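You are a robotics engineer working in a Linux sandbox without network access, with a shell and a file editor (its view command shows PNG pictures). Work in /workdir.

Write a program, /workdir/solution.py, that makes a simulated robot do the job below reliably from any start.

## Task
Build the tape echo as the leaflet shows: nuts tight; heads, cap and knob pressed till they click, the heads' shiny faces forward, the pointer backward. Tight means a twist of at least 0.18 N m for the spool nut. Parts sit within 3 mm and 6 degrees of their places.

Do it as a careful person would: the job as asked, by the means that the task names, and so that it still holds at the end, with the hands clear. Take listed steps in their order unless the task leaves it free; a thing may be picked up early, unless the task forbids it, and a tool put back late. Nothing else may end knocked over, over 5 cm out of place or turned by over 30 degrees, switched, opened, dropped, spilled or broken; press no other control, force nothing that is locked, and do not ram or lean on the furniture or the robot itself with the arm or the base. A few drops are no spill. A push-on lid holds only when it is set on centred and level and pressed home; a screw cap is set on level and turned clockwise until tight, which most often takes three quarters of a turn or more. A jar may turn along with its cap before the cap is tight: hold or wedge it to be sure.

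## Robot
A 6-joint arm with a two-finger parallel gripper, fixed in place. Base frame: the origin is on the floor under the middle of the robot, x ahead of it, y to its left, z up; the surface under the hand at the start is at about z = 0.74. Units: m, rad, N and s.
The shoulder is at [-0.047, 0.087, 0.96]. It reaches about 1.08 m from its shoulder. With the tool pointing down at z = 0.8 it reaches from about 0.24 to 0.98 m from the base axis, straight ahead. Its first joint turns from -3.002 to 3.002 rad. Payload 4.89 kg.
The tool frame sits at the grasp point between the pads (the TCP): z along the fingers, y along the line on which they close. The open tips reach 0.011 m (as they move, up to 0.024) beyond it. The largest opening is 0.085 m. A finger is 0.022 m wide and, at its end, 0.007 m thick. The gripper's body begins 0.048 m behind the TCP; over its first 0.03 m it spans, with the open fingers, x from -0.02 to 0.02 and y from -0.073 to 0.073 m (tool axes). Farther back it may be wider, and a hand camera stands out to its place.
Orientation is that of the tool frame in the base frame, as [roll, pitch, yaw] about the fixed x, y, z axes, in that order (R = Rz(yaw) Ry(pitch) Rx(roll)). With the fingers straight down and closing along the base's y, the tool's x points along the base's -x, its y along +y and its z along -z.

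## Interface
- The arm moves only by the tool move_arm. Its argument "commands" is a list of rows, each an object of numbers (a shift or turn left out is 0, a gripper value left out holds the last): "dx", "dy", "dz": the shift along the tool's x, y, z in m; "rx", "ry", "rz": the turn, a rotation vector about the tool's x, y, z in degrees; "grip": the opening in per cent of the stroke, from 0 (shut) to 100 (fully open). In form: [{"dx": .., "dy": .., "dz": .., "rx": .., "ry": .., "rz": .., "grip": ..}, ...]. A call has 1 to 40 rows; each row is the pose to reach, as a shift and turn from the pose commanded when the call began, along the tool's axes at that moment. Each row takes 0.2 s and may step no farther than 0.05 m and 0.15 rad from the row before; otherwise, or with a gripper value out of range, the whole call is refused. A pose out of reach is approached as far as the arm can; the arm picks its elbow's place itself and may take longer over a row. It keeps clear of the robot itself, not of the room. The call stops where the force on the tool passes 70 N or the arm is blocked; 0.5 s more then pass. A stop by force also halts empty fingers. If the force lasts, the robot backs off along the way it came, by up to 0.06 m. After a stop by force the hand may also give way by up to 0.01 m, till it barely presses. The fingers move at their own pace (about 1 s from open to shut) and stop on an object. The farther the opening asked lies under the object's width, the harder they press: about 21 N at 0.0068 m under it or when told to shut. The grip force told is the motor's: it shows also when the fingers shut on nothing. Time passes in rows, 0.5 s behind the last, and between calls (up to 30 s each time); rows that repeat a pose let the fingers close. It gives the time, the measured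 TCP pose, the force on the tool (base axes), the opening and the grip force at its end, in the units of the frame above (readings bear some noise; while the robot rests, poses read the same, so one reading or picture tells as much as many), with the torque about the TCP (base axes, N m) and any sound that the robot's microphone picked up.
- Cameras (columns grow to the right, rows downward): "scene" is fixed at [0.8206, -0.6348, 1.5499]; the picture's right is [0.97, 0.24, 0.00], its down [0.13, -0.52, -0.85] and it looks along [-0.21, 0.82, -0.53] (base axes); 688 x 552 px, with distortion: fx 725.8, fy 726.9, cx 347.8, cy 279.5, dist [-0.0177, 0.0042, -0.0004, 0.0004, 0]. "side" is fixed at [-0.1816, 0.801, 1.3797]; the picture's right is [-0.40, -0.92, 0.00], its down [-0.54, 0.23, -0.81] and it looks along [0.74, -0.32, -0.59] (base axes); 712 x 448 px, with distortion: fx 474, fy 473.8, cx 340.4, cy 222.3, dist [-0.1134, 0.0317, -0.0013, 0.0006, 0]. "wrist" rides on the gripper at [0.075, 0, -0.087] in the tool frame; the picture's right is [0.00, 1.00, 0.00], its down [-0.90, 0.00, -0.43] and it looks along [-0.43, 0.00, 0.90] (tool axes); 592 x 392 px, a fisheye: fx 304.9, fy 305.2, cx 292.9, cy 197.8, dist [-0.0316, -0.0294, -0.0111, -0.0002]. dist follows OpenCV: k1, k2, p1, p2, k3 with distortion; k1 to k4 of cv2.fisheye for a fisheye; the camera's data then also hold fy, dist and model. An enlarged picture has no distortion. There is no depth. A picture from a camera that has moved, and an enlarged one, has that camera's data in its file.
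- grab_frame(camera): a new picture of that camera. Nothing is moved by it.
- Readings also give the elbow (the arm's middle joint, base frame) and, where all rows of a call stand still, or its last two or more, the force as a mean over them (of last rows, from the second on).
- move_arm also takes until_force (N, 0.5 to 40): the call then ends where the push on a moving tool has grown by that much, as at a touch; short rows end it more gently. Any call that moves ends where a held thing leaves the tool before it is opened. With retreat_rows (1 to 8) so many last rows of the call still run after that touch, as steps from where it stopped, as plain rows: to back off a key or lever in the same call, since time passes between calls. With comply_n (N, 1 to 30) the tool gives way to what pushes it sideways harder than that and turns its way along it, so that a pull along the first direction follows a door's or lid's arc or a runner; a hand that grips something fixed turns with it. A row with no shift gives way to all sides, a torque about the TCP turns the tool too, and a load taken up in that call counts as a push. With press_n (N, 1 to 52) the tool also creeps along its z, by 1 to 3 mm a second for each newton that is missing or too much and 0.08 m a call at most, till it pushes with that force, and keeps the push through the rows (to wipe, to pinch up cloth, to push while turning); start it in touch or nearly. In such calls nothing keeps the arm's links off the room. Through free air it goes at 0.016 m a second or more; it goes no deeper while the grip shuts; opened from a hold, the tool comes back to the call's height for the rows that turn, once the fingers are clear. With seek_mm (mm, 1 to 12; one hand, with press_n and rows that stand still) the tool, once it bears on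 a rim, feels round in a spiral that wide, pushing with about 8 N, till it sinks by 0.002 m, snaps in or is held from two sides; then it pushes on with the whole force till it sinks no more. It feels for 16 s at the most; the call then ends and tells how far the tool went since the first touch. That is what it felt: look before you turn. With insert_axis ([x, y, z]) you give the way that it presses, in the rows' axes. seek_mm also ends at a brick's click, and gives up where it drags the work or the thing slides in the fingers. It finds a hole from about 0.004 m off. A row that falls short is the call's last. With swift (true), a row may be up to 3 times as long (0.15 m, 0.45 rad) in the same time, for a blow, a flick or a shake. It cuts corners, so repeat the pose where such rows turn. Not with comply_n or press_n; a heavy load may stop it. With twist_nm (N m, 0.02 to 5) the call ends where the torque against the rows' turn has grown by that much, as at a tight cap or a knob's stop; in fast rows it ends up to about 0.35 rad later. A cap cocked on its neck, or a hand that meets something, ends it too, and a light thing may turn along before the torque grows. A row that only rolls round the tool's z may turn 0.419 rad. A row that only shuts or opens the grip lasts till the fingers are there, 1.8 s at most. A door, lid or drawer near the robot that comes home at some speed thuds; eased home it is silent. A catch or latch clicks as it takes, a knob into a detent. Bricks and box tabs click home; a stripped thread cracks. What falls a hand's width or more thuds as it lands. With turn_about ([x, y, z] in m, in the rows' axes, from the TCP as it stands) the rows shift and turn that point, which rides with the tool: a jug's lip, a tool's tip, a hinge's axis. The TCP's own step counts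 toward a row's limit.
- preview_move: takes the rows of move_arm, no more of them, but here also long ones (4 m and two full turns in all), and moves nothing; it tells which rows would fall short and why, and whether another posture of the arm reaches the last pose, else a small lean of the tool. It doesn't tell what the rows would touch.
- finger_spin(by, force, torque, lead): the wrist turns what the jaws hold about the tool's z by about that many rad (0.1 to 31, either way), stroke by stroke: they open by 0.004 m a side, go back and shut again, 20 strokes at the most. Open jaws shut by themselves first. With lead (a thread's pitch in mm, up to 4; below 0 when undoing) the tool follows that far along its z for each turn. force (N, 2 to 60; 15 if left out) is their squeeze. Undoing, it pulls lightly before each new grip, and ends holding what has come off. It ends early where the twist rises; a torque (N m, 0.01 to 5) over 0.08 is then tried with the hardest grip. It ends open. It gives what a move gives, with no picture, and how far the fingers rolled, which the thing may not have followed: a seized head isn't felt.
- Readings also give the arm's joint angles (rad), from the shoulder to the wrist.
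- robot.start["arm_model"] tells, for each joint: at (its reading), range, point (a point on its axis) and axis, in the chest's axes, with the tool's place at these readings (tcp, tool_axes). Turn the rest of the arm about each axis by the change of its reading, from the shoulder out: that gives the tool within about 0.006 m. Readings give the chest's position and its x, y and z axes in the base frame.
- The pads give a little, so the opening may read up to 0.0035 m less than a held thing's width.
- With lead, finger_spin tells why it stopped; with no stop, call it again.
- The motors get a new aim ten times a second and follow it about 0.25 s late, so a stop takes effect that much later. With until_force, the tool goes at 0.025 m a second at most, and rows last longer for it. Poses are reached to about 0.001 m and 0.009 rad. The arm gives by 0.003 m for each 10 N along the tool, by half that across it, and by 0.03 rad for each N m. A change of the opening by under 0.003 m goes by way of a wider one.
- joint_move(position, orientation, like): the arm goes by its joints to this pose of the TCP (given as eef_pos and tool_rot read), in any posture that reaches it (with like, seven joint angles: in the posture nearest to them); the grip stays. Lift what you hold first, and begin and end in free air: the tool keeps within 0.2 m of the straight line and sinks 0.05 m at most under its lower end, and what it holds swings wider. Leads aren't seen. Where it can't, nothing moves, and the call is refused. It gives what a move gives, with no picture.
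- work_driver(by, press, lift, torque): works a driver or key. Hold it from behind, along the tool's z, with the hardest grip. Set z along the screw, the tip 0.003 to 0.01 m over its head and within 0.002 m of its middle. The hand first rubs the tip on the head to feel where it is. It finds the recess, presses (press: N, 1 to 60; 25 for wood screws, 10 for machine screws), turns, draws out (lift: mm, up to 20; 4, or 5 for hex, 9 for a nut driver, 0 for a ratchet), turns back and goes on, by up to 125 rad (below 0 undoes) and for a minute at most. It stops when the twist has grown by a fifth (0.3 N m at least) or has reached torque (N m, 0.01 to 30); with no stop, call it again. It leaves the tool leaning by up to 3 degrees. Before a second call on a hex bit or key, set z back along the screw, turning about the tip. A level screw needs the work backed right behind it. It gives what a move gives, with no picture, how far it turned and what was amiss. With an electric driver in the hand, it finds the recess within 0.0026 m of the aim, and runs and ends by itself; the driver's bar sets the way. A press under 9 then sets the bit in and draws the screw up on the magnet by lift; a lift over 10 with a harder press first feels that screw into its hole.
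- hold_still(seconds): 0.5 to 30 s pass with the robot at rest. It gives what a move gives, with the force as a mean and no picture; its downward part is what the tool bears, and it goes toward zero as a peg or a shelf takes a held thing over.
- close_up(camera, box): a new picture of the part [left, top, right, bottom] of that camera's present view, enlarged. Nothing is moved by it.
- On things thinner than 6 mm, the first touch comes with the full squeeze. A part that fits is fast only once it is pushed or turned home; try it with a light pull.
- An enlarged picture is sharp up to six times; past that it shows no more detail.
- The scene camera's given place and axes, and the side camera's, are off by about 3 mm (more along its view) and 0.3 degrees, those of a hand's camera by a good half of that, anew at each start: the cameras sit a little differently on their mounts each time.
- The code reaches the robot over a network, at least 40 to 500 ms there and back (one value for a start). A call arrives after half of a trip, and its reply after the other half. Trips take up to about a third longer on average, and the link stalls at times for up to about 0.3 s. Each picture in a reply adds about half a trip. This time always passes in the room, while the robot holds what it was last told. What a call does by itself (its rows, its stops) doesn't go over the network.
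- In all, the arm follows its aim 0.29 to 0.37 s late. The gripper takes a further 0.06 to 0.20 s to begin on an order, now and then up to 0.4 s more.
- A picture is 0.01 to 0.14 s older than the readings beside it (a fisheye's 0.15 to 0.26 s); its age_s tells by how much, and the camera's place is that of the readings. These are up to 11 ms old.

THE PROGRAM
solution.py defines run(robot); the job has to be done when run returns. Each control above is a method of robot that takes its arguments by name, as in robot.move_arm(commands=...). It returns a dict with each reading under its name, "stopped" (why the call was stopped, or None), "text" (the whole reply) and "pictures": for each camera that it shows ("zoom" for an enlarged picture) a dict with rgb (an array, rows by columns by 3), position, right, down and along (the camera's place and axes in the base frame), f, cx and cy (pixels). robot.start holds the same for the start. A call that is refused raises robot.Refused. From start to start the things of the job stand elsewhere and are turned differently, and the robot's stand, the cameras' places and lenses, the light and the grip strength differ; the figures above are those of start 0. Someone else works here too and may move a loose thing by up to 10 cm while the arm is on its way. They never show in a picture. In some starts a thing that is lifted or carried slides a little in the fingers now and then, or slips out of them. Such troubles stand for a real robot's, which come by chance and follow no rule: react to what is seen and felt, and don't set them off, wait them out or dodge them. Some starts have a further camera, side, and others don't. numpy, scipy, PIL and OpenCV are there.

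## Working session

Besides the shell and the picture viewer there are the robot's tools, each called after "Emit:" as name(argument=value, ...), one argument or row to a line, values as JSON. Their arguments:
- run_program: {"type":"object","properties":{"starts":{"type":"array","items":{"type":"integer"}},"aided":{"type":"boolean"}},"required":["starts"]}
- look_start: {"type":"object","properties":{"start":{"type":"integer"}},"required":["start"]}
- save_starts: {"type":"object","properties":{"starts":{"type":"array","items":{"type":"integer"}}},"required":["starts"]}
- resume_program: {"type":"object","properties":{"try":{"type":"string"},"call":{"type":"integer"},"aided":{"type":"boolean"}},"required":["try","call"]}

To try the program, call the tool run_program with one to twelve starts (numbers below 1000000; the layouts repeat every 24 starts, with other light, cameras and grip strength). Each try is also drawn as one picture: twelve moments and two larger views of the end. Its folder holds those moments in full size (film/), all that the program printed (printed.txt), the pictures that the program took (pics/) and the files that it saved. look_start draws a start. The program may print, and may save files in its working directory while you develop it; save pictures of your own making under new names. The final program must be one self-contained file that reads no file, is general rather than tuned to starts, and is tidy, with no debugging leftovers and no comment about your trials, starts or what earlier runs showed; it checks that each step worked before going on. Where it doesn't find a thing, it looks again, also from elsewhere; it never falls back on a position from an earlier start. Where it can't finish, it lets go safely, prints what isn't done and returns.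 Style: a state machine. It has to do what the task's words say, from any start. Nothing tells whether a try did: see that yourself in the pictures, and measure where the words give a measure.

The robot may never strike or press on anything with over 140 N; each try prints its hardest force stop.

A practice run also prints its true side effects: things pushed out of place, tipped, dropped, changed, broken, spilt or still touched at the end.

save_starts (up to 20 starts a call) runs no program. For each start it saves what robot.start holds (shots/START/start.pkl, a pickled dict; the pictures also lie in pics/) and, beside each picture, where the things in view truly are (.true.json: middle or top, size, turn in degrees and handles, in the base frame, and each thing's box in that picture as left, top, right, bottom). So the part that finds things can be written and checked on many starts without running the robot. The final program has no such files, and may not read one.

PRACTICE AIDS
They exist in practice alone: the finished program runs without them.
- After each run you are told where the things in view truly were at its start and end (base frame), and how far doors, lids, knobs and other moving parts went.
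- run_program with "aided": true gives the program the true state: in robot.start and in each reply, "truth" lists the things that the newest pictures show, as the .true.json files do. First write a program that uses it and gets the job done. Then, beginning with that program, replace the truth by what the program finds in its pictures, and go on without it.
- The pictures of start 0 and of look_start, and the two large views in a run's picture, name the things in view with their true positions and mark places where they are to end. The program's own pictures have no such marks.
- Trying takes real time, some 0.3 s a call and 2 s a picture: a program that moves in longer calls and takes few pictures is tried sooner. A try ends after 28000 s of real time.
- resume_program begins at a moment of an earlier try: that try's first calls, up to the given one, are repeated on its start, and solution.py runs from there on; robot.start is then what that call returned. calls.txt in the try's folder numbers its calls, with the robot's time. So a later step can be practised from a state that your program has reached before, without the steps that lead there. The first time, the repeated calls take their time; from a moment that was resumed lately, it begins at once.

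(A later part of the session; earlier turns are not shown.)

Emit:
run_program(
  starts=[90,91,92,93,94,95,96,97,98,99,100,101],
)

```text
start 90: the program ran to its end; ended at 865 s after 429 calls; force stops 0; side effects: none; picture: runs/029_start90/film.png
truly, at the start (base frame, m): head cover middle [0.305, 0.722, 0.761], turned -47.0 degrees; guide roller middle [0.775, 0.405, 0.76], turned -101.0 degrees; guide roller middle [0.72, 0.246, 0.76], turned 128.0 degrees; guide roller middle [0.731, 0.194, 0.748], turned 134.0 degrees; capstan sleeve middle [0.821, 0.364, 0.761], turned 130.0 degrees; pinch roller middle [0.799, 0.162, 0.755], turned -103.0 degrees; full spool middle [0.398, 0.778, 0.758], turned 42.0 degrees; empty spool middle [0.944, 0.411, 0.746], turned -132.0 degrees; erase head middle [0.518, 0.42, 0.75], turned 79.0 degrees; record head middle [0.29, 0.632, 0.75], turned 134.0 degrees; play head middle [0.423, 0.718, 0.762], turned -45.0 degrees; roller cap middle [0.512, 0.366, 0.747], turned -10.0 degrees; spool nut middle [0.471, 0.618, 0.758], turned 29.0 degrees; spool nut middle [0.599, 0.296, 0.746], turned 133.0 degrees; speed knob middle [0.901, 0.298, 0.761], turned 157.0 degrees; tape echo deck middle [0.604, 0.506, 0.793], turned -45.0 degrees
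truly, at the end (base frame, m): head cover middle [0.557, 0.482, 0.816], turned -45.0 degrees; guide roller middle [0.491, 0.53, 0.814], turned -107.0 degrees; guide roller middle [0.518, 0.576, 0.814], turned 133.0 degrees; guide roller middle [0.675, 0.417, 0.814], turned 140.0 degrees; capstan sleeve middle [0.636, 0.443, 0.815], turned 123.0 degrees; pinch roller middle [0.618, 0.426, 0.814], turned 149.0 degrees; full spool middle [0.582, 0.593, 0.814], turned 34.0 degrees; empty spool middle [0.692, 0.482, 0.814], turned -98.0 degrees; erase head middle [0.535, 0.504, 0.813], turned -45.0 degrees; record head middle [0.557, 0.483, 0.813], turned -45.0 degrees; play head middle [0.578, 0.462, 0.813], turned -45.0 degrees; roller cap middle [0.618, 0.425, 0.831], turned -28.0 degrees; spool nut middle [0.692, 0.483, 0.827], turned -25.0 degrees; spool nut middle [0.582, 0.593, 0.827], turned 170.0 degrees; speed knob middle [0.64, 0.541, 0.815], turned -44.0 degrees; tape echo deck middle [0.605, 0.505, 0.793], turned -45.0 degrees
truly, parts that move: sliding door slides from 0 (shut) to 970 (open) mm: 970 at the start, 970 to 970 on the way, 970 at the end

start 91: the program ran to its end; ended at 991 s after 487 calls; force stops 0; side effects: none; picture: runs/029_start91/film.png
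truly, at the start (base frame, m): head cover middle [0.36, 0.857, 0.761], turned -16.0 degrees; guide roller middle [0.936, 0.367, 0.748], turned 18.0 degrees; guide roller middle [0.804, 0.206, 0.748], turned 69.0 degrees; guide roller middle [0.858, 0.331, 0.76], turned -114.0 degrees; capstan sleeve middle [0.774, 0.273, 0.761], turned 128.0 degrees; pinch roller middle [0.87, 0.24, 0.748], turned -113.0 degrees; full spool middle [0.505, 0.899, 0.746], turned -129.0 degrees; empty spool middle [0.725, 0.389, 0.758], turned -13.0 degrees; erase head middle [0.47, 0.482, 0.75], turned 136.0 degrees; record head middle [0.259, 0.788, 0.749], turned -46.0 degrees; play head middle [0.265, 0.699, 0.75], turned 30.0 degrees; roller cap middle [0.591, 0.4, 0.747], turned -96.0 degrees; spool nut middle [0.455, 0.742, 0.758], turned 177.0 degrees; spool nut middle [0.899, 0.513, 0.746], turned 158.0 degrees; speed knob middle [0.817, 0.409, 0.761], turned -118.0 degrees
truly, at the end (base frame, m): head cover middle [0.556, 0.553, 0.816], turned -45.0 degrees; guide roller middle [0.675, 0.489, 0.814], turned 2.0 degrees; guide roller middle [0.489, 0.6, 0.814], turned 155.0 degrees; guide roller middle [0.516, 0.647, 0.814], turned -45.0 degrees; capstan sleeve middle [0.636, 0.514, 0.815], turned 133.0 degrees; pinch roller middle [0.617, 0.496, 0.814], turned -128.0 degrees; full spool middle [0.582, 0.664, 0.814], turned -174.0 degrees; empty spool middle [0.692, 0.554, 0.814], turned 3.0 degrees; erase head middle [0.535, 0.575, 0.813], turned -45.0 degrees; record head middle [0.556, 0.554, 0.813], turned -45.0 degrees; play head middle [0.577, 0.532, 0.813], turned -45.0 degrees; roller cap middle [0.617, 0.496, 0.831], turned -81.0 degrees; spool nut middle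 [0.692, 0.554, 0.827], turned 41.0 degrees; spool nut middle [0.581, 0.664, 0.827], turned 155.0 degrees; speed knob middle [0.639, 0.612, 0.815], turned -46.0 degrees; tape echo leaflet middle [0.725, 0.697, 0.888], turned -45.0 degrees
truly, parts that move: sliding door slides from 0 (shut) to 970 (open) mm: 970 at the start, 970 to 970 on the way, 970 at the end

start 92: the program ran to its end; ended at 817 s after 439 calls; force stops 0; side effects: none; picture: runs/029_start92/film.png
truly, at the start (base frame, m): head cover middle [0.78, 0.15, 0.766], turned -90.0 degrees; guide roller middle [0.923, -0.469, 0.75], turned 87.0 degrees; guide roller middle [0.774, -0.37, 0.76], turned -8.0 degrees; guide roller middle [0.69, -0.417, 0.76], turned -81.0 degrees; capstan sleeve middle [0.641, -0.388, 0.749], turned 79.0 degrees; pinch roller middle [0.814, -0.521, 0.748], turned 49.0 degrees; full spool middle [0.953, 0.17, 0.746], turned 59.0 degrees; empty spool middle [0.872, -0.403, 0.758], turned 96.0 degrees; erase head middle [0.652, -0.191, 0.75], turned -136.0 degrees; record head middle [0.652, -0.108, 0.751], turned -91.0 degrees; play head middle [0.704, 0.186, 0.762], turned -49.0 degrees; roller cap middle [0.789, -0.457, 0.759], turned -133.0 degrees; spool nut middle [0.591, -0.132, 0.746], turned 31.0 degrees; spool nut middle [0.589, -0.533, 0.746], turned 47.0 degrees; speed knob middle [0.652, -0.344, 0.749], turned -98.0 degrees; tape echo deck middle [0.785, -0.12, 0.793], turned -90.0 degrees
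truly, at the end (base frame, m): head cover middle [0.734, -0.103, 0.816], turned -90.0 degrees; guide roller middle [0.772, -0.233, 0.814], turned 74.0 degrees; guide roller middle [0.772, -0.008, 0.814], turned 41.0 degrees; guide roller middle [0.72, -0.023, 0.814], turned -80.0 degrees; capstan sleeve middle [0.762, -0.187, 0.815], turned 99.0 degrees; pinch roller middle [0.737, -0.187, 0.814], turned 78.0 degrees; full spool middle [0.83, -0.043, 0.814], turned 8.0 degrees; empty spool middle [0.83, -0.199, 0.814], turned 147.0 degrees; erase head middle [0.734, -0.073, 0.813], turned -91.0 degrees; record head middle [0.734, -0.103, 0.813], turned -91.0 degrees; play head middle [0.734, -0.133, 0.813], turned -90.0 degrees; roller cap middle [0.737, -0.187, 0.831], turned -93.0 degrees; spool nut middle [0.83, -0.043, 0.827], turned 16.0 degrees; spool nut middle [0.83, -0.199, 0.827], turned 85.0 degrees; speed knob middle [0.834, -0.121, 0.815], turned -90.0 degrees; tape echo leaflet middle [0.956, -0.12, 0.888], turned -90.0 degrees
truly, parts that move: sliding door slides from 0 (shut) to 970 (open) mm: 970 at the start, 970 to 970 on the way, 970 at the end

start 93: the program ran to its end; ended at 1063 s after 470 calls; force stops 0; side effects: none; picture: runs/029_start93/film.png
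truly, at the start (base frame, m): head cover middle [0.47, 0.64, 0.761], turned -21.0 degrees; guide roller middle [0.796, 0.106, 0.748], turned 130.0 degrees; guide roller middle [0.608, 0.274, 0.748], turned -24.0 degrees; guide roller middle [0.922, 0.298, 0.76], turned 6.0 degrees; capstan sleeve middle [0.97, 0.191, 0.761], turned 98.0 degrees; pinch roller middle [0.672, 0.247, 0.748], turned -22.0 degrees; full spool middle [0.619, 0.576, 0.758], turned -45.0 degrees; empty spool middle [1.005, 0.277, 0.754], turned 44.0 degrees; erase head middle [0.573, 0.511, 0.762], turned -20.0 degrees; record head middle [0.4, 0.496, 0.75], turned -38.0 degrees; play head middle [0.409, 0.527, 0.751], turned 139.0 degrees; roller cap middle [0.611, 0.334, 0.747], turned 178.0 degrees; spool nut middle [0.574, 0.677, 0.758], turned 103.0 degrees; spool nut middle [0.7, 0.176, 0.746], turned -103.0 degrees; speed knob middle [0.851, 0.274, 0.761], turned 57.0 degrees; tape echo deck middle [0.711, 0.4, 0.793], turned -45.0 degrees
truly, at the end (base frame, m): head cover middle [0.663, 0.378, 0.816], turned -45.0 degrees; guide roller middle [0.624, 0.471, 0.814], turned -172.0 degrees; guide roller middle [0.597, 0.424, 0.814], turned -29.0 degrees; guide roller middle [0.782, 0.312, 0.814], turned 62.0 degrees; capstan sleeve middle [0.743, 0.338, 0.815], turned 151.0 degrees; pinch roller middle [0.725, 0.32, 0.814], turned -27.0 degrees; full spool middle [0.688, 0.488, 0.814], turned -50.0 degrees; empty spool middle [0.799, 0.376, 0.814], turned 98.0 degrees; erase head middle [0.642, 0.398, 0.813], turned -45.0 degrees; record head middle [0.663, 0.377, 0.813], turned -46.0 degrees; play head middle [0.685, 0.356, 0.813], turned -46.0 degrees; roller cap middle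 [0.725, 0.32, 0.831], turned 163.0 degrees; spool nut middle [0.799, 0.377, 0.827], turned 77.0 degrees; spool nut middle [0.689, 0.487, 0.827], turned -70.0 degrees; speed knob middle [0.747, 0.435, 0.815], turned -45.0 degrees; tape echo deck middle [0.712, 0.4, 0.793], turned -45.0 degrees
truly, parts that move: sliding door slides from 0 (shut) to 970 (open) mm: 970 at the start, 970 to 970 on the way, 970 at the end

start 94: the program ran to its end; ended at 849 s after 426 calls; force stops 0; side effects: none; picture: runs/029_start94/film.png
truly, at the start (base frame, m): head cover middle [0.611, 0.141, 0.766], turned 6.0 degrees; guide roller middle [0.73, -0.47, 0.76], turned -59.0 degrees; guide roller middle [0.481, -0.515, 0.748], turned 36.0 degrees; guide roller middle [0.628, -0.642, 0.748], turned -81.0 degrees; capstan sleeve middle [0.475, -0.357, 0.749], turned 110.0 degrees; pinch roller middle [0.56, -0.426, 0.76], turned 109.0 degrees; full spool middle [0.695, -0.03, 0.758], turned -90.0 degrees; empty spool middle [0.629, -0.506, 0.758], turned 34.0 degrees; erase head middle [0.561, 0.089, 0.762], turned -102.0 degrees; record head middle [0.755, 0.095, 0.75], turned -73.0 degrees; play head middle [0.636, -0.011, 0.762], turned -85.0 degrees; roller cap middle [0.51, -0.226, 0.747], turned -119.0 degrees; spool nut middle [0.661, 0.068, 0.758], turned 174.0 degrees; spool nut middle [0.382, -0.394, 0.746], turned -136.0 degrees; speed knob middle [0.549, -0.603, 0.755], turned -154.0 degrees; tape echo deck middle [0.635, -0.22, 0.793], turned -90.0 degrees
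truly, at the end (base frame, m): head cover middle [0.584, -0.202, 0.816], turned -90.0 degrees; guide roller middle [0.622, -0.332, 0.814], turned -17.0 degrees; guide roller middle [0.623, -0.107, 0.814], turned 45.0 degrees; guide roller middle [0.57, -0.122, 0.814], turned -120.0 degrees; capstan sleeve middle [0.612, -0.286, 0.815], turned 143.0 degrees; pinch roller middle [0.587, -0.285, 0.814], turned 111.0 degrees; full spool middle [0.68, -0.142, 0.814], turned -91.0 degrees; empty spool middle [0.68, -0.298, 0.814], turned 54.0 degrees; erase head middle [0.584, -0.172, 0.813], turned -90.0 degrees; record head middle [0.584, -0.202, 0.813], turned -90.0 degrees; play head middle [0.584, -0.232, 0.813], turned -90.0 degrees; roller cap middle [0.587, -0.286, 0.831], turned -102.0 degrees; spool nut middle [0.68, -0.298, 0.827], turned 141.0 degrees; spool nut middle [0.68, -0.142, 0.827], turned -77.0 degrees; speed knob middle [0.684, -0.22, 0.815], turned -90.0 degrees; tape echo leaflet middle [0.805, -0.22, 0.888], turned -90.0 degrees
truly, parts that move: sliding door slides from 0 (shut) to 970 (open) mm: 970 at the start, 970 to 970 on the way, 970 at the end

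start 95: the program ran to its end; ended at 795 s after 439 calls; force stops 0; side effects: none; picture: runs/029_start95/film.png
truly, at the start (base frame, m): head cover middle [0.571, 0.687, 0.766], turned -79.0 degrees; guide roller middle [0.793, 0.168, 0.748], turned -49.0 degrees; guide roller middle [0.763, 0.248, 0.748], turned 49.0 degrees; guide roller middle [0.832, 0.135, 0.748], turned 139.0 degrees; capstan sleeve middle [0.924, 0.378, 0.761], turned -154.0 degrees; pinch roller middle [1.027, 0.269, 0.76], turned -157.0 degrees; full spool middle [0.61, 0.571, 0.758], turned 139.0 degrees; empty spool middle [0.808, 0.044, 0.746], turned -30.0 degrees; erase head middle [0.673, 0.318, 0.75], turned -22.0 degrees; record head middle [0.465, 0.612, 0.762], turned -176.0 degrees; play head middle [0.633, 0.354, 0.75], turned 170.0 degrees; roller cap middle [0.946, 0.115, 0.759], turned -62.0 degrees; spool nut middle [0.395, 0.481, 0.746], turned 18.0 degrees; spool nut middle [1.081, 0.23, 0.749], turned 6.0 degrees; speed knob middle [0.952, 0.25, 0.761], turned -128.0 degrees
truly, at the end (base frame, m): head cover middle [0.698, 0.413, 0.816], turned -45.0 degrees; guide roller middle [0.658, 0.506, 0.814], turned -5.0 degrees; guide roller middle [0.816, 0.347, 0.814], turned 33.0 degrees; guide roller middle [0.631, 0.46, 0.814], turned 124.0 degrees; capstan sleeve middle [0.778, 0.373, 0.815], turned -169.0 degrees; pinch roller middle [0.759, 0.356, 0.814], turned -123.0 degrees; full spool middle [0.724, 0.523, 0.814], turned 142.0 degrees; empty spool middle [0.833, 0.412, 0.814], turned 5.0 degrees; erase head middle [0.677, 0.434, 0.813], turned -45.0 degrees; record head middle [0.698, 0.413, 0.813], turned -45.0 degrees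; play head middle [0.719, 0.391, 0.813], turned -45.0 degrees; roller cap middle [0.759, 0.355, 0.831], turned -87.0 degrees; spool nut middle [0.723, 0.523, 0.827], turned 41.0 degrees; spool nut middle [0.834, 0.413, 0.827], turned -67.0 degrees; speed knob middle [0.781, 0.471, 0.815], turned -46.0 degrees; tape echo leaflet middle [0.867, 0.555, 0.888], turned -45.0 degrees
truly, parts that move: sliding door slides from 0 (shut) to 970 (open) mm: 970 at the start, 970 to 970 on the way, 970 at the end

start 96: the program ran to its end; ended at 866 s after 462 calls; force stops 0; side effects: none; picture: runs/029_start96/film.png
truly, at the start (base frame, m): head cover middle [0.418, 0.792, 0.761], turned 128.0 degrees; guide roller middle [0.898, 0.355, 0.76], turned 162.0 degrees; guide roller middle [0.816, 0.348, 0.76], turned -138.0 degrees; guide roller middle [0.663, 0.212, 0.748], turned -50.0 degrees; capstan sleeve middle [0.809, 0.173, 0.749], turned -30.0 degrees; pinch roller middle [0.733, 0.338, 0.76], turned -165.0 degrees; full spool middle [0.269, 0.676, 0.755], turned -151.0 degrees; empty spool middle [0.781, 0.414, 0.758], turned -45.0 degrees; erase head middle [0.593, 0.346, 0.756], turned 100.0 degrees; record head middle [0.504, 0.73, 0.762], turned 126.0 degrees; play head middle [0.499, 0.824, 0.75], turned -133.0 degrees; roller cap middle [0.837, 0.265, 0.759], turned 133.0 degrees; spool nut middle [0.535, 0.786, 0.746], turned -25.0 degrees; spool nut middle [0.528, 0.284, 0.746], turned -64.0 degrees; speed knob middle [0.878, 0.293, 0.761], turned 48.0 degrees
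truly, at the end (base frame, m): head cover middle [0.557, 0.483, 0.816], turned 135.0 degrees; guide roller middle [0.516, 0.577, 0.814], turned -174.0 degrees; guide roller middle [0.675, 0.418, 0.814], turned -138.0 degrees; guide roller middle [0.49, 0.53, 0.814], turned -54.0 degrees; capstan sleeve middle [0.636, 0.444, 0.815], turned 23.0 degrees; pinch roller middle [0.618, 0.427, 0.814], turned -179.0 degrees; full spool middle [0.581, 0.594, 0.814], turned -178.0 degrees; empty spool middle [0.691, 0.483, 0.814], turned -30.0 degrees; erase head middle [0.535, 0.504, 0.813], turned -45.0 degrees; record head middle [0.556, 0.483, 0.813], turned -45.0 degrees; play head middle [0.577, 0.462, 0.813], turned -45.0 degrees; roller cap middle [0.618, 0.426, 0.831], turned 148.0 degrees; spool nut middle [0.582, 0.594, 0.827], turned -64.0 degrees; spool nut middle [0.692, 0.483, 0.827], turned -31.0 degrees; speed knob middle [0.64, 0.541, 0.815], turned -46.0 degrees; tape echo deck middle [0.604, 0.506, 0.793], turned -45.0 degrees
truly, parts that move: sliding door slides from 0 (shut) to 970 (open) mm: 970 at the start, 970 to 970 on the way, 970 at the end; iron heat dial turns from 0 (shut) to 270 (open) degrees: 0 at the start, 0 to 0 on the way, 0 at the end

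start 97: the program ran to its end; ended at 971 s after 491 calls; force stops 0; side effects: none; picture: runs/029_start97/film.png
truly, at the start (base frame, m): head cover middle [0.375, 0.728, 0.766], turned -45.0 degrees; guide roller middle [0.845, 0.442, 0.748], turned -145.0 degrees; guide roller middle [0.897, 0.424, 0.748], turned 57.0 degrees; guide roller middle [0.583, 0.354, 0.748], turned 178.0 degrees; capstan sleeve middle [0.524, 0.409, 0.749], turned 32.0 degrees; pinch roller middle [0.784, 0.344, 0.76], turned 4.0 degrees; full spool middle [0.464, 0.809, 0.755], turned 25.0 degrees; empty spool middle [0.655, 0.195, 0.746], turned -85.0 degrees; erase head middle [0.248, 0.739, 0.762], turned -40.0 degrees; record head middle [0.394, 0.853, 0.762], turned 101.0 degrees; play head middle [0.449, 0.428, 0.75], turned -44.0 degrees; roller cap middle [0.877, 0.268, 0.749], turned 31.0 degrees; spool nut middle [0.368, 0.799, 0.758], turned -34.0 degrees; spool nut middle [0.789, 0.433, 0.758], turned 21.0 degrees; speed knob middle [0.857, 0.382, 0.761], turned 87.0 degrees
truly, at the end (base frame, m): head cover middle [0.522, 0.518, 0.816], turned -45.0 degrees; guide roller middle [0.481, 0.611, 0.814], turned -91.0 degrees; guide roller middle [0.455, 0.564, 0.814], turned 154.0 degrees; guide roller middle [0.64, 0.452, 0.814], turned 163.0 degrees; capstan sleeve middle [0.6, 0.477, 0.815], turned 21.0 degrees; pinch roller middle [0.583, 0.46, 0.814], turned -11.0 degrees; full spool middle [0.547, 0.628, 0.814], turned -39.0 degrees; empty spool middle [0.657, 0.518, 0.814], turned -68.0 degrees; erase head middle [0.5, 0.539, 0.813], turned -45.0 degrees; record head middle [0.521, 0.518, 0.813], turned -45.0 degrees; play head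 middle [0.542, 0.496, 0.813], turned -46.0 degrees; roller cap middle [0.583, 0.46, 0.831], turned -5.0 degrees; spool nut middle [0.657, 0.517, 0.827], turned -108.0 degrees; spool nut middle [0.547, 0.628, 0.827], turned 4.0 degrees; speed knob middle [0.605, 0.575, 0.815], turned -43.0 degrees; tape echo leaflet middle [0.697, 0.658, 0.888], turned -45.0 degrees
truly, parts that move: sliding door slides from 0 (shut) to 970 (open) mm: 970 at the start, 970 to 970 on the way, 970 at the end

start 98: the program ran to its end; ended at 871 s after 444 calls; force stops 0; side effects: none; picture: runs/029_start98/film.png
truly, at the start (base frame, m): head cover middle [0.503, 0.779, 0.761], turned 81.0 degrees; guide roller middle [0.958, 0.317, 0.748], turned -58.0 degrees; guide roller middle [0.851, 0.134, 0.748], turned 4.0 degrees; guide roller middle [0.85, 0.188, 0.76], turned -40.0 degrees; capstan sleeve middle [0.72, 0.212, 0.748], turned -47.0 degrees; pinch roller middle [0.942, 0.195, 0.748], turned 56.0 degrees; full spool middle [0.548, 0.647, 0.758], turned -45.0 degrees; empty spool middle [0.823, 0.3, 0.758], turned -44.0 degrees; erase head middle [0.387, 0.654, 0.762], turned -143.0 degrees; record head middle [0.561, 0.363, 0.75], turned 93.0 degrees; play head middle [0.52, 0.588, 0.762], turned 99.0 degrees; roller cap middle [0.53, 0.407, 0.747], turned -16.0 degrees; spool nut middle [0.268, 0.487, 0.746], turned 23.0 degrees; spool nut middle [0.743, 0.141, 0.746], turned 82.0 degrees; speed knob middle [0.973, 0.25, 0.753], turned -145.0 degrees; tape echo deck middle [0.64, 0.47, 0.793], turned -45.0 degrees
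truly, at the end (base frame, m): head cover middle [0.591, 0.446, 0.816], turned 135.0 degrees; guide roller middle [0.524, 0.493, 0.814], turned 36.0 degrees; guide roller middle [0.551, 0.54, 0.814], turned 8.0 degrees; guide roller middle [0.71, 0.382, 0.814], turned -37.0 degrees; capstan sleeve middle [0.67, 0.407, 0.815], turned -16.0 degrees; pinch roller middle [0.653, 0.389, 0.814], turned 81.0 degrees; full spool middle [0.617, 0.557, 0.814], turned -49.0 degrees; empty spool middle [0.727, 0.447, 0.814], turned -38.0 degrees; erase head middle [0.57, 0.468, 0.813], turned -45.0 degrees; record head middle [0.591, 0.447, 0.813], turned -45.0 degrees; play head middle [0.613, 0.426, 0.813], turned -45.0 degrees; roller cap middle [0.653, 0.39, 0.831], turned -34.0 degrees; spool nut middle [0.727, 0.447, 0.827], turned -31.0 degrees; spool nut middle [0.617, 0.557, 0.827], turned 136.0 degrees; speed knob middle [0.675, 0.505, 0.815], turned -44.0 degrees; tape echo leaflet middle [0.761, 0.591, 0.888], turned -45.0 degrees
truly, parts that move: sliding door slides from 0 (shut) to 970 (open) mm: 970 at the start, 970 to 970 on the way, 970 at the end

start 99: the program ran to its end; ended at 853 s after 452 calls; force stops 0; side effects: none; picture: runs/029_start99/film.png
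truly, at the start (base frame, m): head cover middle [0.357, 0.651, 0.761], turned -108.0 degrees; guide roller middle [0.83, 0.305, 0.76], turned 154.0 degrees; guide roller middle [0.79, 0.168, 0.748], turned 25.0 degrees; guide roller middle [0.941, 0.317, 0.76], turned -176.0 degrees; capstan sleeve middle [0.88, 0.395, 0.761], turned -171.0 degrees; pinch roller middle [0.725, 0.227, 0.748], turned -122.0 degrees; full spool middle [0.523, 0.658, 0.758], turned 62.0 degrees; empty spool middle [0.941, 0.197, 0.746], turned 2.0 degrees; erase head middle [0.538, 0.757, 0.762], turned -18.0 degrees; record head middle [0.489, 0.764, 0.762], turned -108.0 degrees; play head middle [0.571, 0.711, 0.762], turned -17.0 degrees; roller cap middle [0.868, 0.157, 0.747], turned 123.0 degrees; spool nut middle [0.59, 0.817, 0.746], turned -117.0 degrees; spool nut middle [0.836, 0.436, 0.758], turned 32.0 degrees; speed knob middle [0.825, 0.245, 0.761], turned -171.0 degrees
truly, at the end (base frame, m): head cover middle [0.627, 0.482, 0.816], turned -45.0 degrees; guide roller middle [0.746, 0.419, 0.814], turned 137.0 degrees; guide roller middle [0.561, 0.529, 0.814], turned 20.0 degrees; guide roller middle [0.587, 0.576, 0.814], turned 158.0 degrees; capstan sleeve middle [0.707, 0.444, 0.815], turned -166.0 degrees; pinch roller middle [0.689, 0.426, 0.814], turned -127.0 degrees; full spool middle [0.653, 0.594, 0.814], turned 57.0 degrees; empty spool middle [0.763, 0.483, 0.814], turned 38.0 degrees; erase head middle [0.606, 0.504, 0.813], turned -45.0 degrees; record head middle [0.627, 0.483, 0.813], turned -45.0 degrees; play head middle [0.649, 0.462, 0.813], turned -45.0 degrees; roller cap middle [0.689, 0.426, 0.831], turned 99.0 degrees; spool nut middle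 [0.653, 0.594, 0.827], turned -179.0 degrees; spool nut middle [0.763, 0.483, 0.827], turned 8.0 degrees; speed knob middle [0.711, 0.541, 0.815], turned -46.0 degrees; tape echo leaflet middle [0.796, 0.626, 0.888], turned -45.0 degrees
truly, parts that move: sliding door slides from 0 (shut) to 970 (open) mm: 970 at the start, 970 to 970 on the way, 970 at the end

start 100: the program ran to its end; ended at 833 s after 456 calls; force stops 0; side effects: none; picture: runs/029_start100/film.png
truly, at the start (base frame, m): head cover middle [0.481, 0.622, 0.766], turned -45.0 degrees; guide roller middle [0.984, 0.189, 0.748], turned 30.0 degrees; guide roller middle [0.846, 0.259, 0.76], turned 80.0 degrees; guide roller middle [0.954, 0.114, 0.748], turned 155.0 degrees; capstan sleeve middle [0.996, 0.238, 0.761], turned -1.0 degrees; pinch roller middle [0.95, 0.257, 0.76], turned 180.0 degrees; full spool middle [0.326, 0.542, 0.746], turned -43.0 degrees; empty spool middle [0.686, 0.112, 0.746], turned 173.0 degrees; erase head middle [0.575, 0.637, 0.762], turned 73.0 degrees; record head middle [0.553, 0.574, 0.762], turned 45.0 degrees; play head middle [0.594, 0.588, 0.762], turned 26.0 degrees; roller cap middle [0.647, 0.261, 0.747], turned -75.0 degrees; spool nut middle [0.546, 0.696, 0.758], turned -72.0 degrees; spool nut middle [0.781, 0.119, 0.746], turned 56.0 degrees; speed knob middle [0.815, 0.193, 0.761], turned -17.0 degrees
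truly, at the end (base frame, m): head cover middle [0.628, 0.412, 0.816], turned -45.0 degrees; guide roller middle [0.56, 0.46, 0.814], turned 5.0 degrees; guide roller middle [0.745, 0.347, 0.814], turned 76.0 degrees; guide roller middle [0.587, 0.506, 0.814], turned -180.0 degrees; capstan sleeve middle [0.706, 0.373, 0.815], turned 54.0 degrees; pinch roller middle [0.688, 0.356, 0.814], turned -173.0 degrees; full spool middle [0.653, 0.522, 0.814], turned -28.0 degrees; empty spool middle [0.763, 0.413, 0.814], turned 178.0 degrees; erase head middle [0.606, 0.434, 0.813], turned -45.0 degrees; record head middle [0.627, 0.413, 0.813], turned -45.0 degrees; play head middle [0.648, 0.391, 0.813], turned -45.0 degrees; roller cap middle [0.689, 0.355, 0.831], turned -52.0 degrees; spool nut middle [0.763, 0.412, 0.827], turned -98.0 degrees; spool nut middle [0.653, 0.523, 0.827], turned 98.0 degrees; speed knob middle [0.711, 0.47, 0.815], turned -44.0 degrees; tape echo leaflet middle [0.796, 0.556, 0.888], turned -45.0 degrees
truly, parts that move: sliding door slides from 0 (shut) to 970 (open) mm: 970 at the start, 970 to 970 on the way, 970 at the end

start 101: the program ran to its end; ended at 933 s after 446 calls; force stops 0; side effects: none; picture: runs/029_start101/film.png
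truly, at the start (base frame, m): head cover middle [0.41, 0.693, 0.766], turned -45.0 degrees; guide roller middle [0.852, 0.321, 0.76], turned 119.0 degrees; guide roller middle [0.895, 0.205, 0.748], turned 80.0 degrees; guide roller middle [0.794, 0.292, 0.76], turned -135.0 degrees; capstan sleeve middle [0.923, 0.272, 0.749], turned 4.0 degrees; pinch roller middle [0.916, 0.354, 0.756], turned -69.0 degrees; full spool middle [0.412, 0.851, 0.755], turned 170.0 degrees; empty spool middle [0.657, 0.26, 0.746], turned 136.0 degrees; erase head middle [0.323, 0.745, 0.762], turned 46.0 degrees; record head middle [0.531, 0.811, 0.75], turned -139.0 degrees; play head middle [0.532, 0.387, 0.75], turned 37.0 degrees; roller cap middle [0.743, 0.24, 0.759], turned -161.0 degrees; spool nut middle [0.325, 0.638, 0.758], turned -105.0 degrees; spool nut middle [0.532, 0.32, 0.746], turned 66.0 degrees; speed knob middle [0.684, 0.202, 0.749], turned -128.0 degrees
truly, at the end (base frame, m): head cover middle [0.555, 0.483, 0.816], turned -45.0 degrees; guide roller middle [0.489, 0.531, 0.814], turned 104.0 degrees; guide roller middle [0.516, 0.577, 0.814], turned 83.0 degrees; guide roller middle [0.674, 0.419, 0.814], turned -118.0 degrees; capstan sleeve middle [0.634, 0.444, 0.815], turned 78.0 degrees; pinch roller middle [0.617, 0.426, 0.814], turned -50.0 degrees; full spool middle [0.582, 0.594, 0.814], turned -175.0 degrees; empty spool middle [0.691, 0.484, 0.814], turned -179.0 degrees; erase head middle [0.535, 0.505, 0.813], turned -44.0 degrees; record head middle [0.556, 0.483, 0.813], turned -45.0 degrees; play head middle [0.577, 0.462, 0.813], turned -45.0 degrees; roller cap middle [0.617, 0.426, 0.831], turned -156.0 degrees; spool nut middle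 [0.692, 0.484, 0.827], turned -135.0 degrees; spool nut middle [0.581, 0.594, 0.827], turned 60.0 degrees; speed knob middle [0.639, 0.541, 0.815], turned -46.0 degrees; sliding door middle [0.792, 0.678, 1.041], slid to 0.97 (shut 0.0, open 0.97)
truly, parts that move: sliding door slides from 0 (shut) to 970 (open) mm: 970 at the start, 970 to 970 on the way, 970 at the end
```

```bash
cd /workdir; cp solution.py dev/clean_029.py; for s in 90 91 92 93 94 95 96 97 98 99 100 101; do echo "$s printed=[$(cat runs/029_start$s/printed.txt | head -3)]"; done; ls runs/029_start91; head -5 runs/029_start91/calls.txt; cat dev/audit.py | head -60
```

```text
90 printed=[]
91 printed=[]
92 printed=[]
93 printed=[]
94 printed=[]
95 printed=[]
96 printed=[]
97 printed=[]
98 printed=[]
99 printed=[]
100 printed=[]
101 printed=[]
calls.txt
film
film.png
pics
printed.txt
solution.py
1 0.1 s close_up
2 5.1 s move_arm
3 5.4 s close_up
4 9.6 s move_arm
5 9.8 s close_up
import sys,glob,re
for run in sys.argv[1:]:
  for d in sorted(glob.glob('/workdir/runs/%s_*'%run)):
    L=open(d+'/log.txt').read().split('\n'); st=''; snaps=[]; tw=[]; other=[]; F=0
    for l in L:
        if l and not l.startswith(' '): st=l.split('[')[0].strip()
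        if 'heard:' in l:
            h=l.split('heard:')[1].split('|')[0].strip()
            (snaps if h.startswith('snap') else other).append(st.split()[-2][:4]+st.split()[-1][:4] if h.startswith('snap') else (st,h))
        m=re.search(r'comma=38 twist=([\d.]+)',l)
        if m: tw.append(m.group(1)+('!' if 'torque grew' in l else 'x'))
        if 'left the tool' in l or 'leaves' in l: other.append((st,'left'))
        m=re.search(r' F \[([^\]]*)\]',l)
        if m: F=max(F,sum(float(x)**2 for x in m.group(1).split(','))**.5)
    print(d[-12:],snaps,tw,other,'Fmax %.0f'%F)
```

View /workdir/runs/029_start96/film.png

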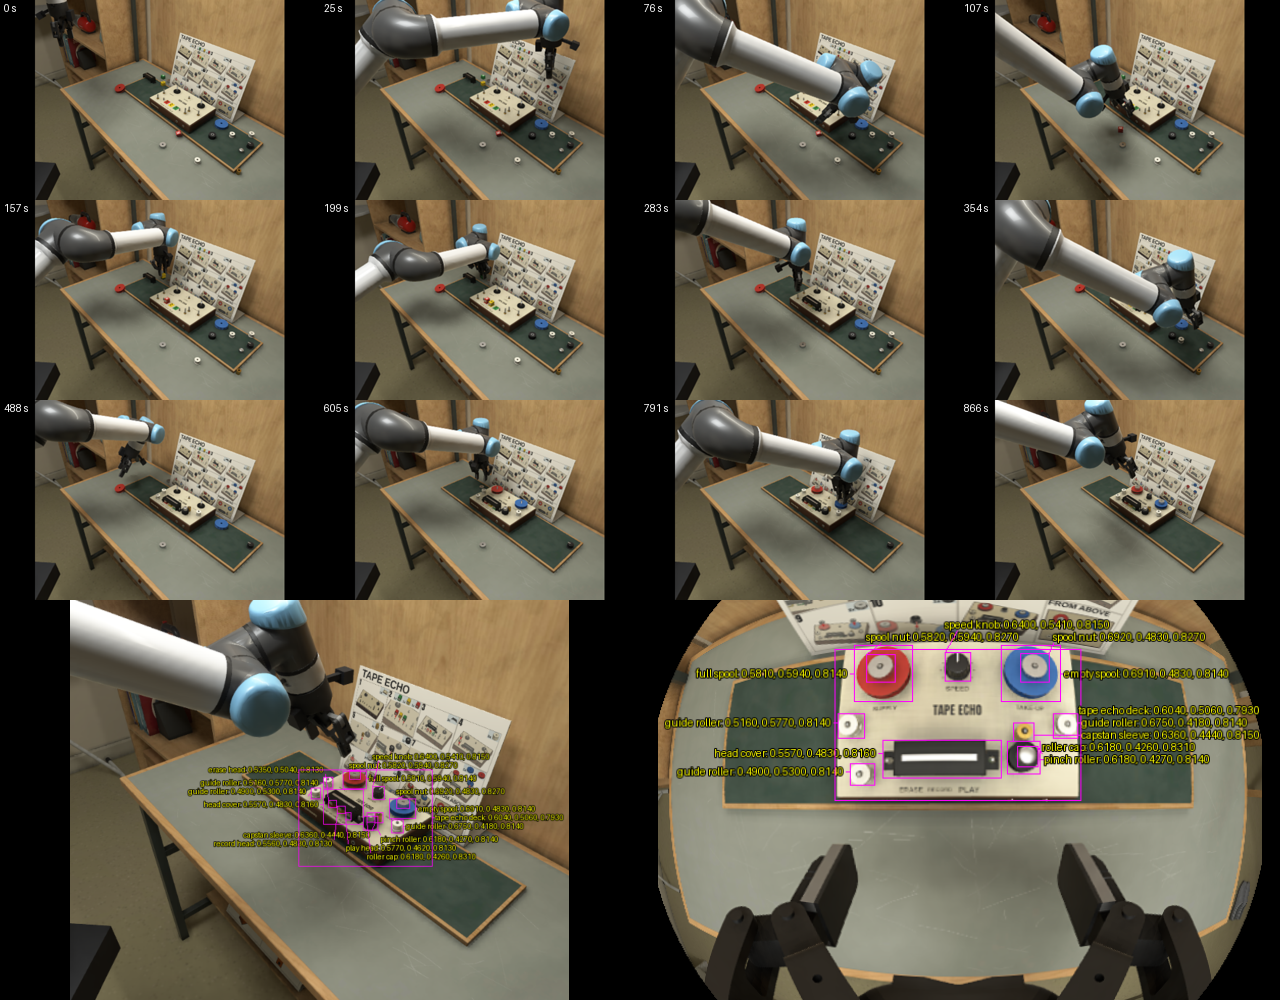

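```bash
cd /workdir; cat src/40_parts.py; ls pics | head -40; ls dev
```

```text
# ---------------------------------------------------------------- the parts

# Colours as the lowest and the highest (lightness, redness, blueness); see View.colours.
RED = (-2.0, 0.4, -0.25), (0.5, 1.3, 0.25)
YELLOW = (-1.5, -0.02, -1.5), (0.5, 0.25, -0.5)
GREEN = (-2.0, -0.8, -0.55), (0.2, -0.33, -0.08)
BLUE = (-1.6, -0.6, 0.28), (0.5, -0.12, 0.7)
BRASS = (-1.9, -0.12, -0.8), (0.7, 0.28, -0.22)
WHITE = (-0.55, -0.08, -0.1), (0.8, 0.12, 0.2)
METAL = (-1.0, -0.08, -0.06), (0.8, 0.1, 0.2)
DARK_INK = (-2.5, -0.08, -0.7), (-0.8, 0.2, 0.25)
PALE_INK = (-1.0, -0.12, -0.15), (0.8, 0.2, 0.2)
BLACK = (-2.5, -0.08, -0.15), (-0.85, 0.15, 0.25)
GLOSSY_BLACK = (-2.5, -0.08, -0.15), (-0.55, 0.15, 0.25)
MIRROR = (-1.3, -0.12, -0.15), (0.8, 0.15, 0.22)
ANY = (-9, -9, -9), (9, 9, 9)

LETTER_E = [[(-4.5, -5.5), (4.4, -5.5), (4.4, -3.6), (-2.2, -3.6), (-2.2, -0.95), (3.7, -0.95), (3.7, 0.95),
             (-2.2, 0.95), (-2.2, 3.6), (4.4, 3.6), (4.4, 5.5), (-4.5, 5.5)]]
LETTER_P = [[(-4.65, -5.5), (-2.35, -5.5), (-2.35, -1.6), (1.6, -1.6), (3.7, -0.6), (4.6, 2), (3.7, 4.6),
             (1.6, 5.5), (-4.65, 5.5)], [(-2.35, 0.25), (1.2, 0.25), (2.3, 2), (1.2, 3.65), (-2.35, 3.65)]]
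LETTER_R = [[(-4.5, -5.15), (-2.3, -5.15), (-2.3, -1.2), (0.2, -1.2), (2.4, -5.15), (4.9, -5.15), (2.3, -0.7),
             (4.2, 0.8), (4.2, 3.4), (1.8, 5.15), (-4.5, 5.15)],
            [(-2.3, 0.5), (1.1, 0.5), (2.1, 2), (1.1, 3.45), (-2.3, 3.45)]]
TURNED, FLIPPED = np.diag([-1.0, -1, 1]), np.diag([1.0, -1, -1])

# How a part lies: on level ground, between the table and the board's edge, or caught on anything at any angle.
Lie = enum.Enum("Lie", "FLAT LEANING LODGED")


def likeness(colours, span):
    """How well colours lie within a span (..., 2, 3), from 0 to 1."""
    excess = np.maximum(np.maximum(span[..., 0, :] - colours, colours - span[..., 1, :]), 0) / (0.3, 0.1, 0.12)
    return np.exp(-dot(excess, excess))


class Kind:
    """A sort of part: its shape (from the middle of its underside), its paint and its symmetry.

    `patches` are (colour, outline) on its flat faces, later ones over earlier ones. A `round_` kind looks
    the same at any turn about its axis; `same` is a half turn that leaves it as it was, and `twin` one
    that changes only its paint.
    """

    def __init__(self, name, colour, cylinders=(), boxes=(), patches=(), lines=(), round_=True, same=None,
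                 twin=None, step=1.5):
        self.name, self.round, self.twin = name, round_, twin
        self.same = np.array([np.eye(3)] + ([] if same is None else [same]))
        self.shape = Shape(cylinders, boxes, [outline for _, outline in patches] + list(lines), step)
        self.palette = list(dict.fromkeys([colour] + [paint for paint, _ in patches]))
        skin = self.shape.skin()
        self.hull = np.vstack([skin, self.shape.points])
        marks = [Shape(lines=[outline], step=0.5).points for _, outline in patches]
        marks = [np.stack(np.meshgrid(*(np.arange(low, high + 1e-6, 0.6 * step * MM) for low, high
                                        in zip(mark.min(0), mark.max(0)))), -1).reshape(-1, 3) for mark in marks]
        skin = np.vstack([skin[norm(skin[:, None] - self.shape.points).min(1) > 0.9 * step * MM], *marks])
        paint, keep = np.zeros(len(skin), int), np.ones(len(skin), bool)
        for patch, outline in patches:
            outline = np.array(outline)
            axis = np.ptp(outline, axis=0).argmin()
            flat = np.delete(outline, axis, 1).astype(np.float32)
            for i in np.flatnonzero(np.abs(skin[:, axis] / MM - outline[0, axis]) < 1):
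                depth = cv2.pointPolygonTest(flat, tuple(np.delete(skin[i], axis) / MM), True)
                paint[i] = self.palette.index(patch) if depth > 0 else paint[i]
                keep[i] &= abs(depth) > 0.5 and (depth < 0 or patch is not ANY)
        self.skin, self.paint = skin[keep], paint[keep]
        self.normals, self.palette = self.shape.normals(self.skin), np.array(self.palette)
        turns = spin(np.arange(0, 360, 10) * DEG)
        size = np.ptp(self.shape.bounds, axis=0)
        sides = swing(np.vstack([np.eye(3), -np.eye(3)])[np.tile(size < 3 * size.min(), 2)], UP)
        tilts = turn(np.array([0, 18, 34])[:, None, None] * DEG * turns[::3, :, 0])
        spiral = spin(np.arange(200) * 2.4) @ turn(np.arccos(np.linspace(1, -1, 200))[:, None] * [1, 0, 0])
        self.rotations = {Lie.FLAT: self._distinct(turns @ sides[:, None]),
                          Lie.LEANING: self._distinct(tilts[:, :, None] @ turns[::1 if same is not None else 2]),
                          Lie.LODGED: (spiral[:, None] @ turns[:1 if cylinders else 18]).reshape(-1, 3, 3)}

    def _distinct(self, rotations):
        kept = rotations.reshape(-1, 3, 3)[:1]
        for R in rotations.reshape(-1, 3, 3):
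            if self.angle(kept, R).min() > 4 * DEG:
                kept = np.concatenate([kept, [R]])
        return kept

    def slant(self, a, b):
        """The least angle between the axes in two ways of standing (of `a` there may be many)."""
        return np.arccos(np.clip(dot((a[..., None, :, :] @ self.same)[..., 2], b[:, 2]).max(-1), -1, 1))

    def angle(self, a, b):
        """The least angle between two ways of standing (of `a` there may be many)."""
        cosine = ((a[..., None, :, :] @ self.same * b).sum((-1, -2)).max(-1) - 1) / 2
        return self.slant(a, b) if self.round else np.arccos(np.clip(cosine, -1, 1))

    def faces(self, eye, stride=1):
        """Tells which points of the skin face the eyes (..., 3) in the part's frame."""
        eye, skin = eye[..., None, :], self.skin[::stride]
        return (dot(unit(eye - skin), self.normals[::stride]) > 0.3) & ~self.shape.blocks(skin, eye)


def bore(radius, height):
    return [(ANY, circle(radius, 0)), (ANY, circle(radius, height))]


def head(name, colour, ink, letter):
    plate = [(x, -11.3, z) for x, z, _ in rectangle(0, 15.25, 12, 8.5)]
    strokes = [(paint, [(x, y, 21) for x, y in line + line[:1]]) for paint, line in zip((ink, colour), letter)]
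    return Kind(name, colour, boxes=[((-8.95, -11, 0), (8.95, 11, 20.5))], round_=False, twin=Pose(R=TURNED),
                patches=[(MIRROR, plate), *strokes, *((ANY, circle(2.1, 0, 0, y)) for y in (-5, 5))],
                lines=[rectangle(0, 0, 17.9, 22, 9.8)])


def spool(name, colour, core):
    return Kind(name, colour, [(29, 0, 1.8), (core, 1.8, 11.2), (29, 11.2, 13)], patches=bore(4.4, 13),
                same=FLIPPED, step=2.5)


ERASE = head("erase head", RED, PALE_INK, LETTER_E)
RECORD = head("record head", YELLOW, DARK_INK, LETTER_R)
PLAY = head("play head", GREEN, PALE_INK, LETTER_P)
COVER = Kind("head cover", BLACK, round_=False, same=TURNED, step=3,
             boxes=[((-45.5, -17, 20), (45.5, 17, 28))]
             + [((x, -17, 0), (x + 2, 17, 20)) for x in (-45.5, 43.5)]
             + [((x, -10, 0), (x + 15, 10, 3.3)) for x in (-60.5, 45.5)],
             patches=[(MIRROR, rectangle(0, 0, 74, 6, 28.2))]
             + [(ANY, circle(3.75, z, x)) for x in (-53, 53) for z in (0, 3.3)])
ROLLER = Kind("guide roller", WHITE, [(11, 0, 3), (9, 3, 14), (11, 14, 17)], patches=bore(3.4, 17), same=FLIPPED)
SLEEVE = Kind("capstan sleeve", BRASS, [(8, 0, 18)], patches=bore(3.4, 18), same=FLIPPED)
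PINCH = Kind("pinch roller", BLACK, [(15.5, 0, 16)], same=FLIPPED,
             patches=[(METAL, circle(7, z)) for z in (0, 16)] + bore(3.4, 16))
CAP = Kind("roller cap", MIRROR, [(9, 0, 11.6)], patches=[(ANY, circle(3.3, 0))])
FULL_SPOOL, EMPTY_SPOOL = spool("full spool", RED, 25), spool("empty spool", BLUE, 10)
NUT = Kind("spool nut", METAL, [(8, 0, 3), (13, 3, 12)], patches=bore(3.3, 12))
KNOB = Kind("speed knob", GLOSSY_BLACK, [(14, 0, 3), (11.8, 3, 17.5)], round_=False,
            patches=[(WHITE, rectangle(0, 6.65, 1.8, 11.7, 18)), (ANY, circle(3.3, 0))])


class Seat:
    """Where a part belongs, in mm in the deck's frame; at the height `entry` it meets the top of its post."""

    def __init__(self, kind, place, height, entry, clicks=False, screws=False):
        self.kind, self.clicks, self.screws = kind, clicks, screws
        self.place, self.entry = Pose(np.array([*place, height]) * MM), (entry - height) * MM
        self.name = f"{kind.name} at {place[0]}, {place[1]} mm on the deck"
        self.turns = (spin(np.arange(0, 360 if kind.round else 1, 10) * DEG)[:, None] @ kind.same).reshape(-1, 3, 3)


# The leaflet's steps, in their order.
SEATS = [*(Seat(kind, (x, -50), 0, 8.3, clicks=True) for kind, x in zip((ERASE, RECORD, PLAY), HEAD_X)),
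         Seat(COVER, (-18, -50), 0, 13.5),
         *(Seat(ROLLER, place, 3.7, 26) for place in GUIDE_POSTS),
         Seat(SLEEVE, CAPSTAN, 3.7, 26),
         Seat(PINCH, PINCH_POST, 3.7, 31),
         Seat(CAP, PINCH_POST, 22.5, 31, clicks=True),
         *(Seat(kind, place, 5, 32) for kind, place in zip((FULL_SPOOL, EMPTY_SPOOL), SPINDLES)),
         *(Seat(NUT, place, 18.5, 32, screws=True) for place in SPINDLES),
         Seat(KNOB, SHAFT, 3.7, 12, clicks=True)]
a.png
b.png
c.png
l1.png
l2.png
l3.png
m0.png
audit.py
base.py
build.sh
cal0.npy
cal0.py
cal_data.py
cal_test.py
clean_029.py
close_test.py
cover_test.py
data.py
decks.pkl
decks.py
det.py
draw.py
drop_test.py
drops.py
exp.py
grab_test.py
hand_data.py
hand_stats.py
hand_test.py
hdr.py
hooks.py
inspect_test.py
kin.py
layouts.py
letters.pkl
lib.py
lodged_test.py
meas.py
meas2.py
meas3.py
mock.py
mont.py
old_collect.py
only_deck.py
phys.py
pics.py
plan1.py
plan_test.py
play.pkl
reco.pkl
replay.py
story.py
survey_test.py
two.sh
vis0.py
why.py
```

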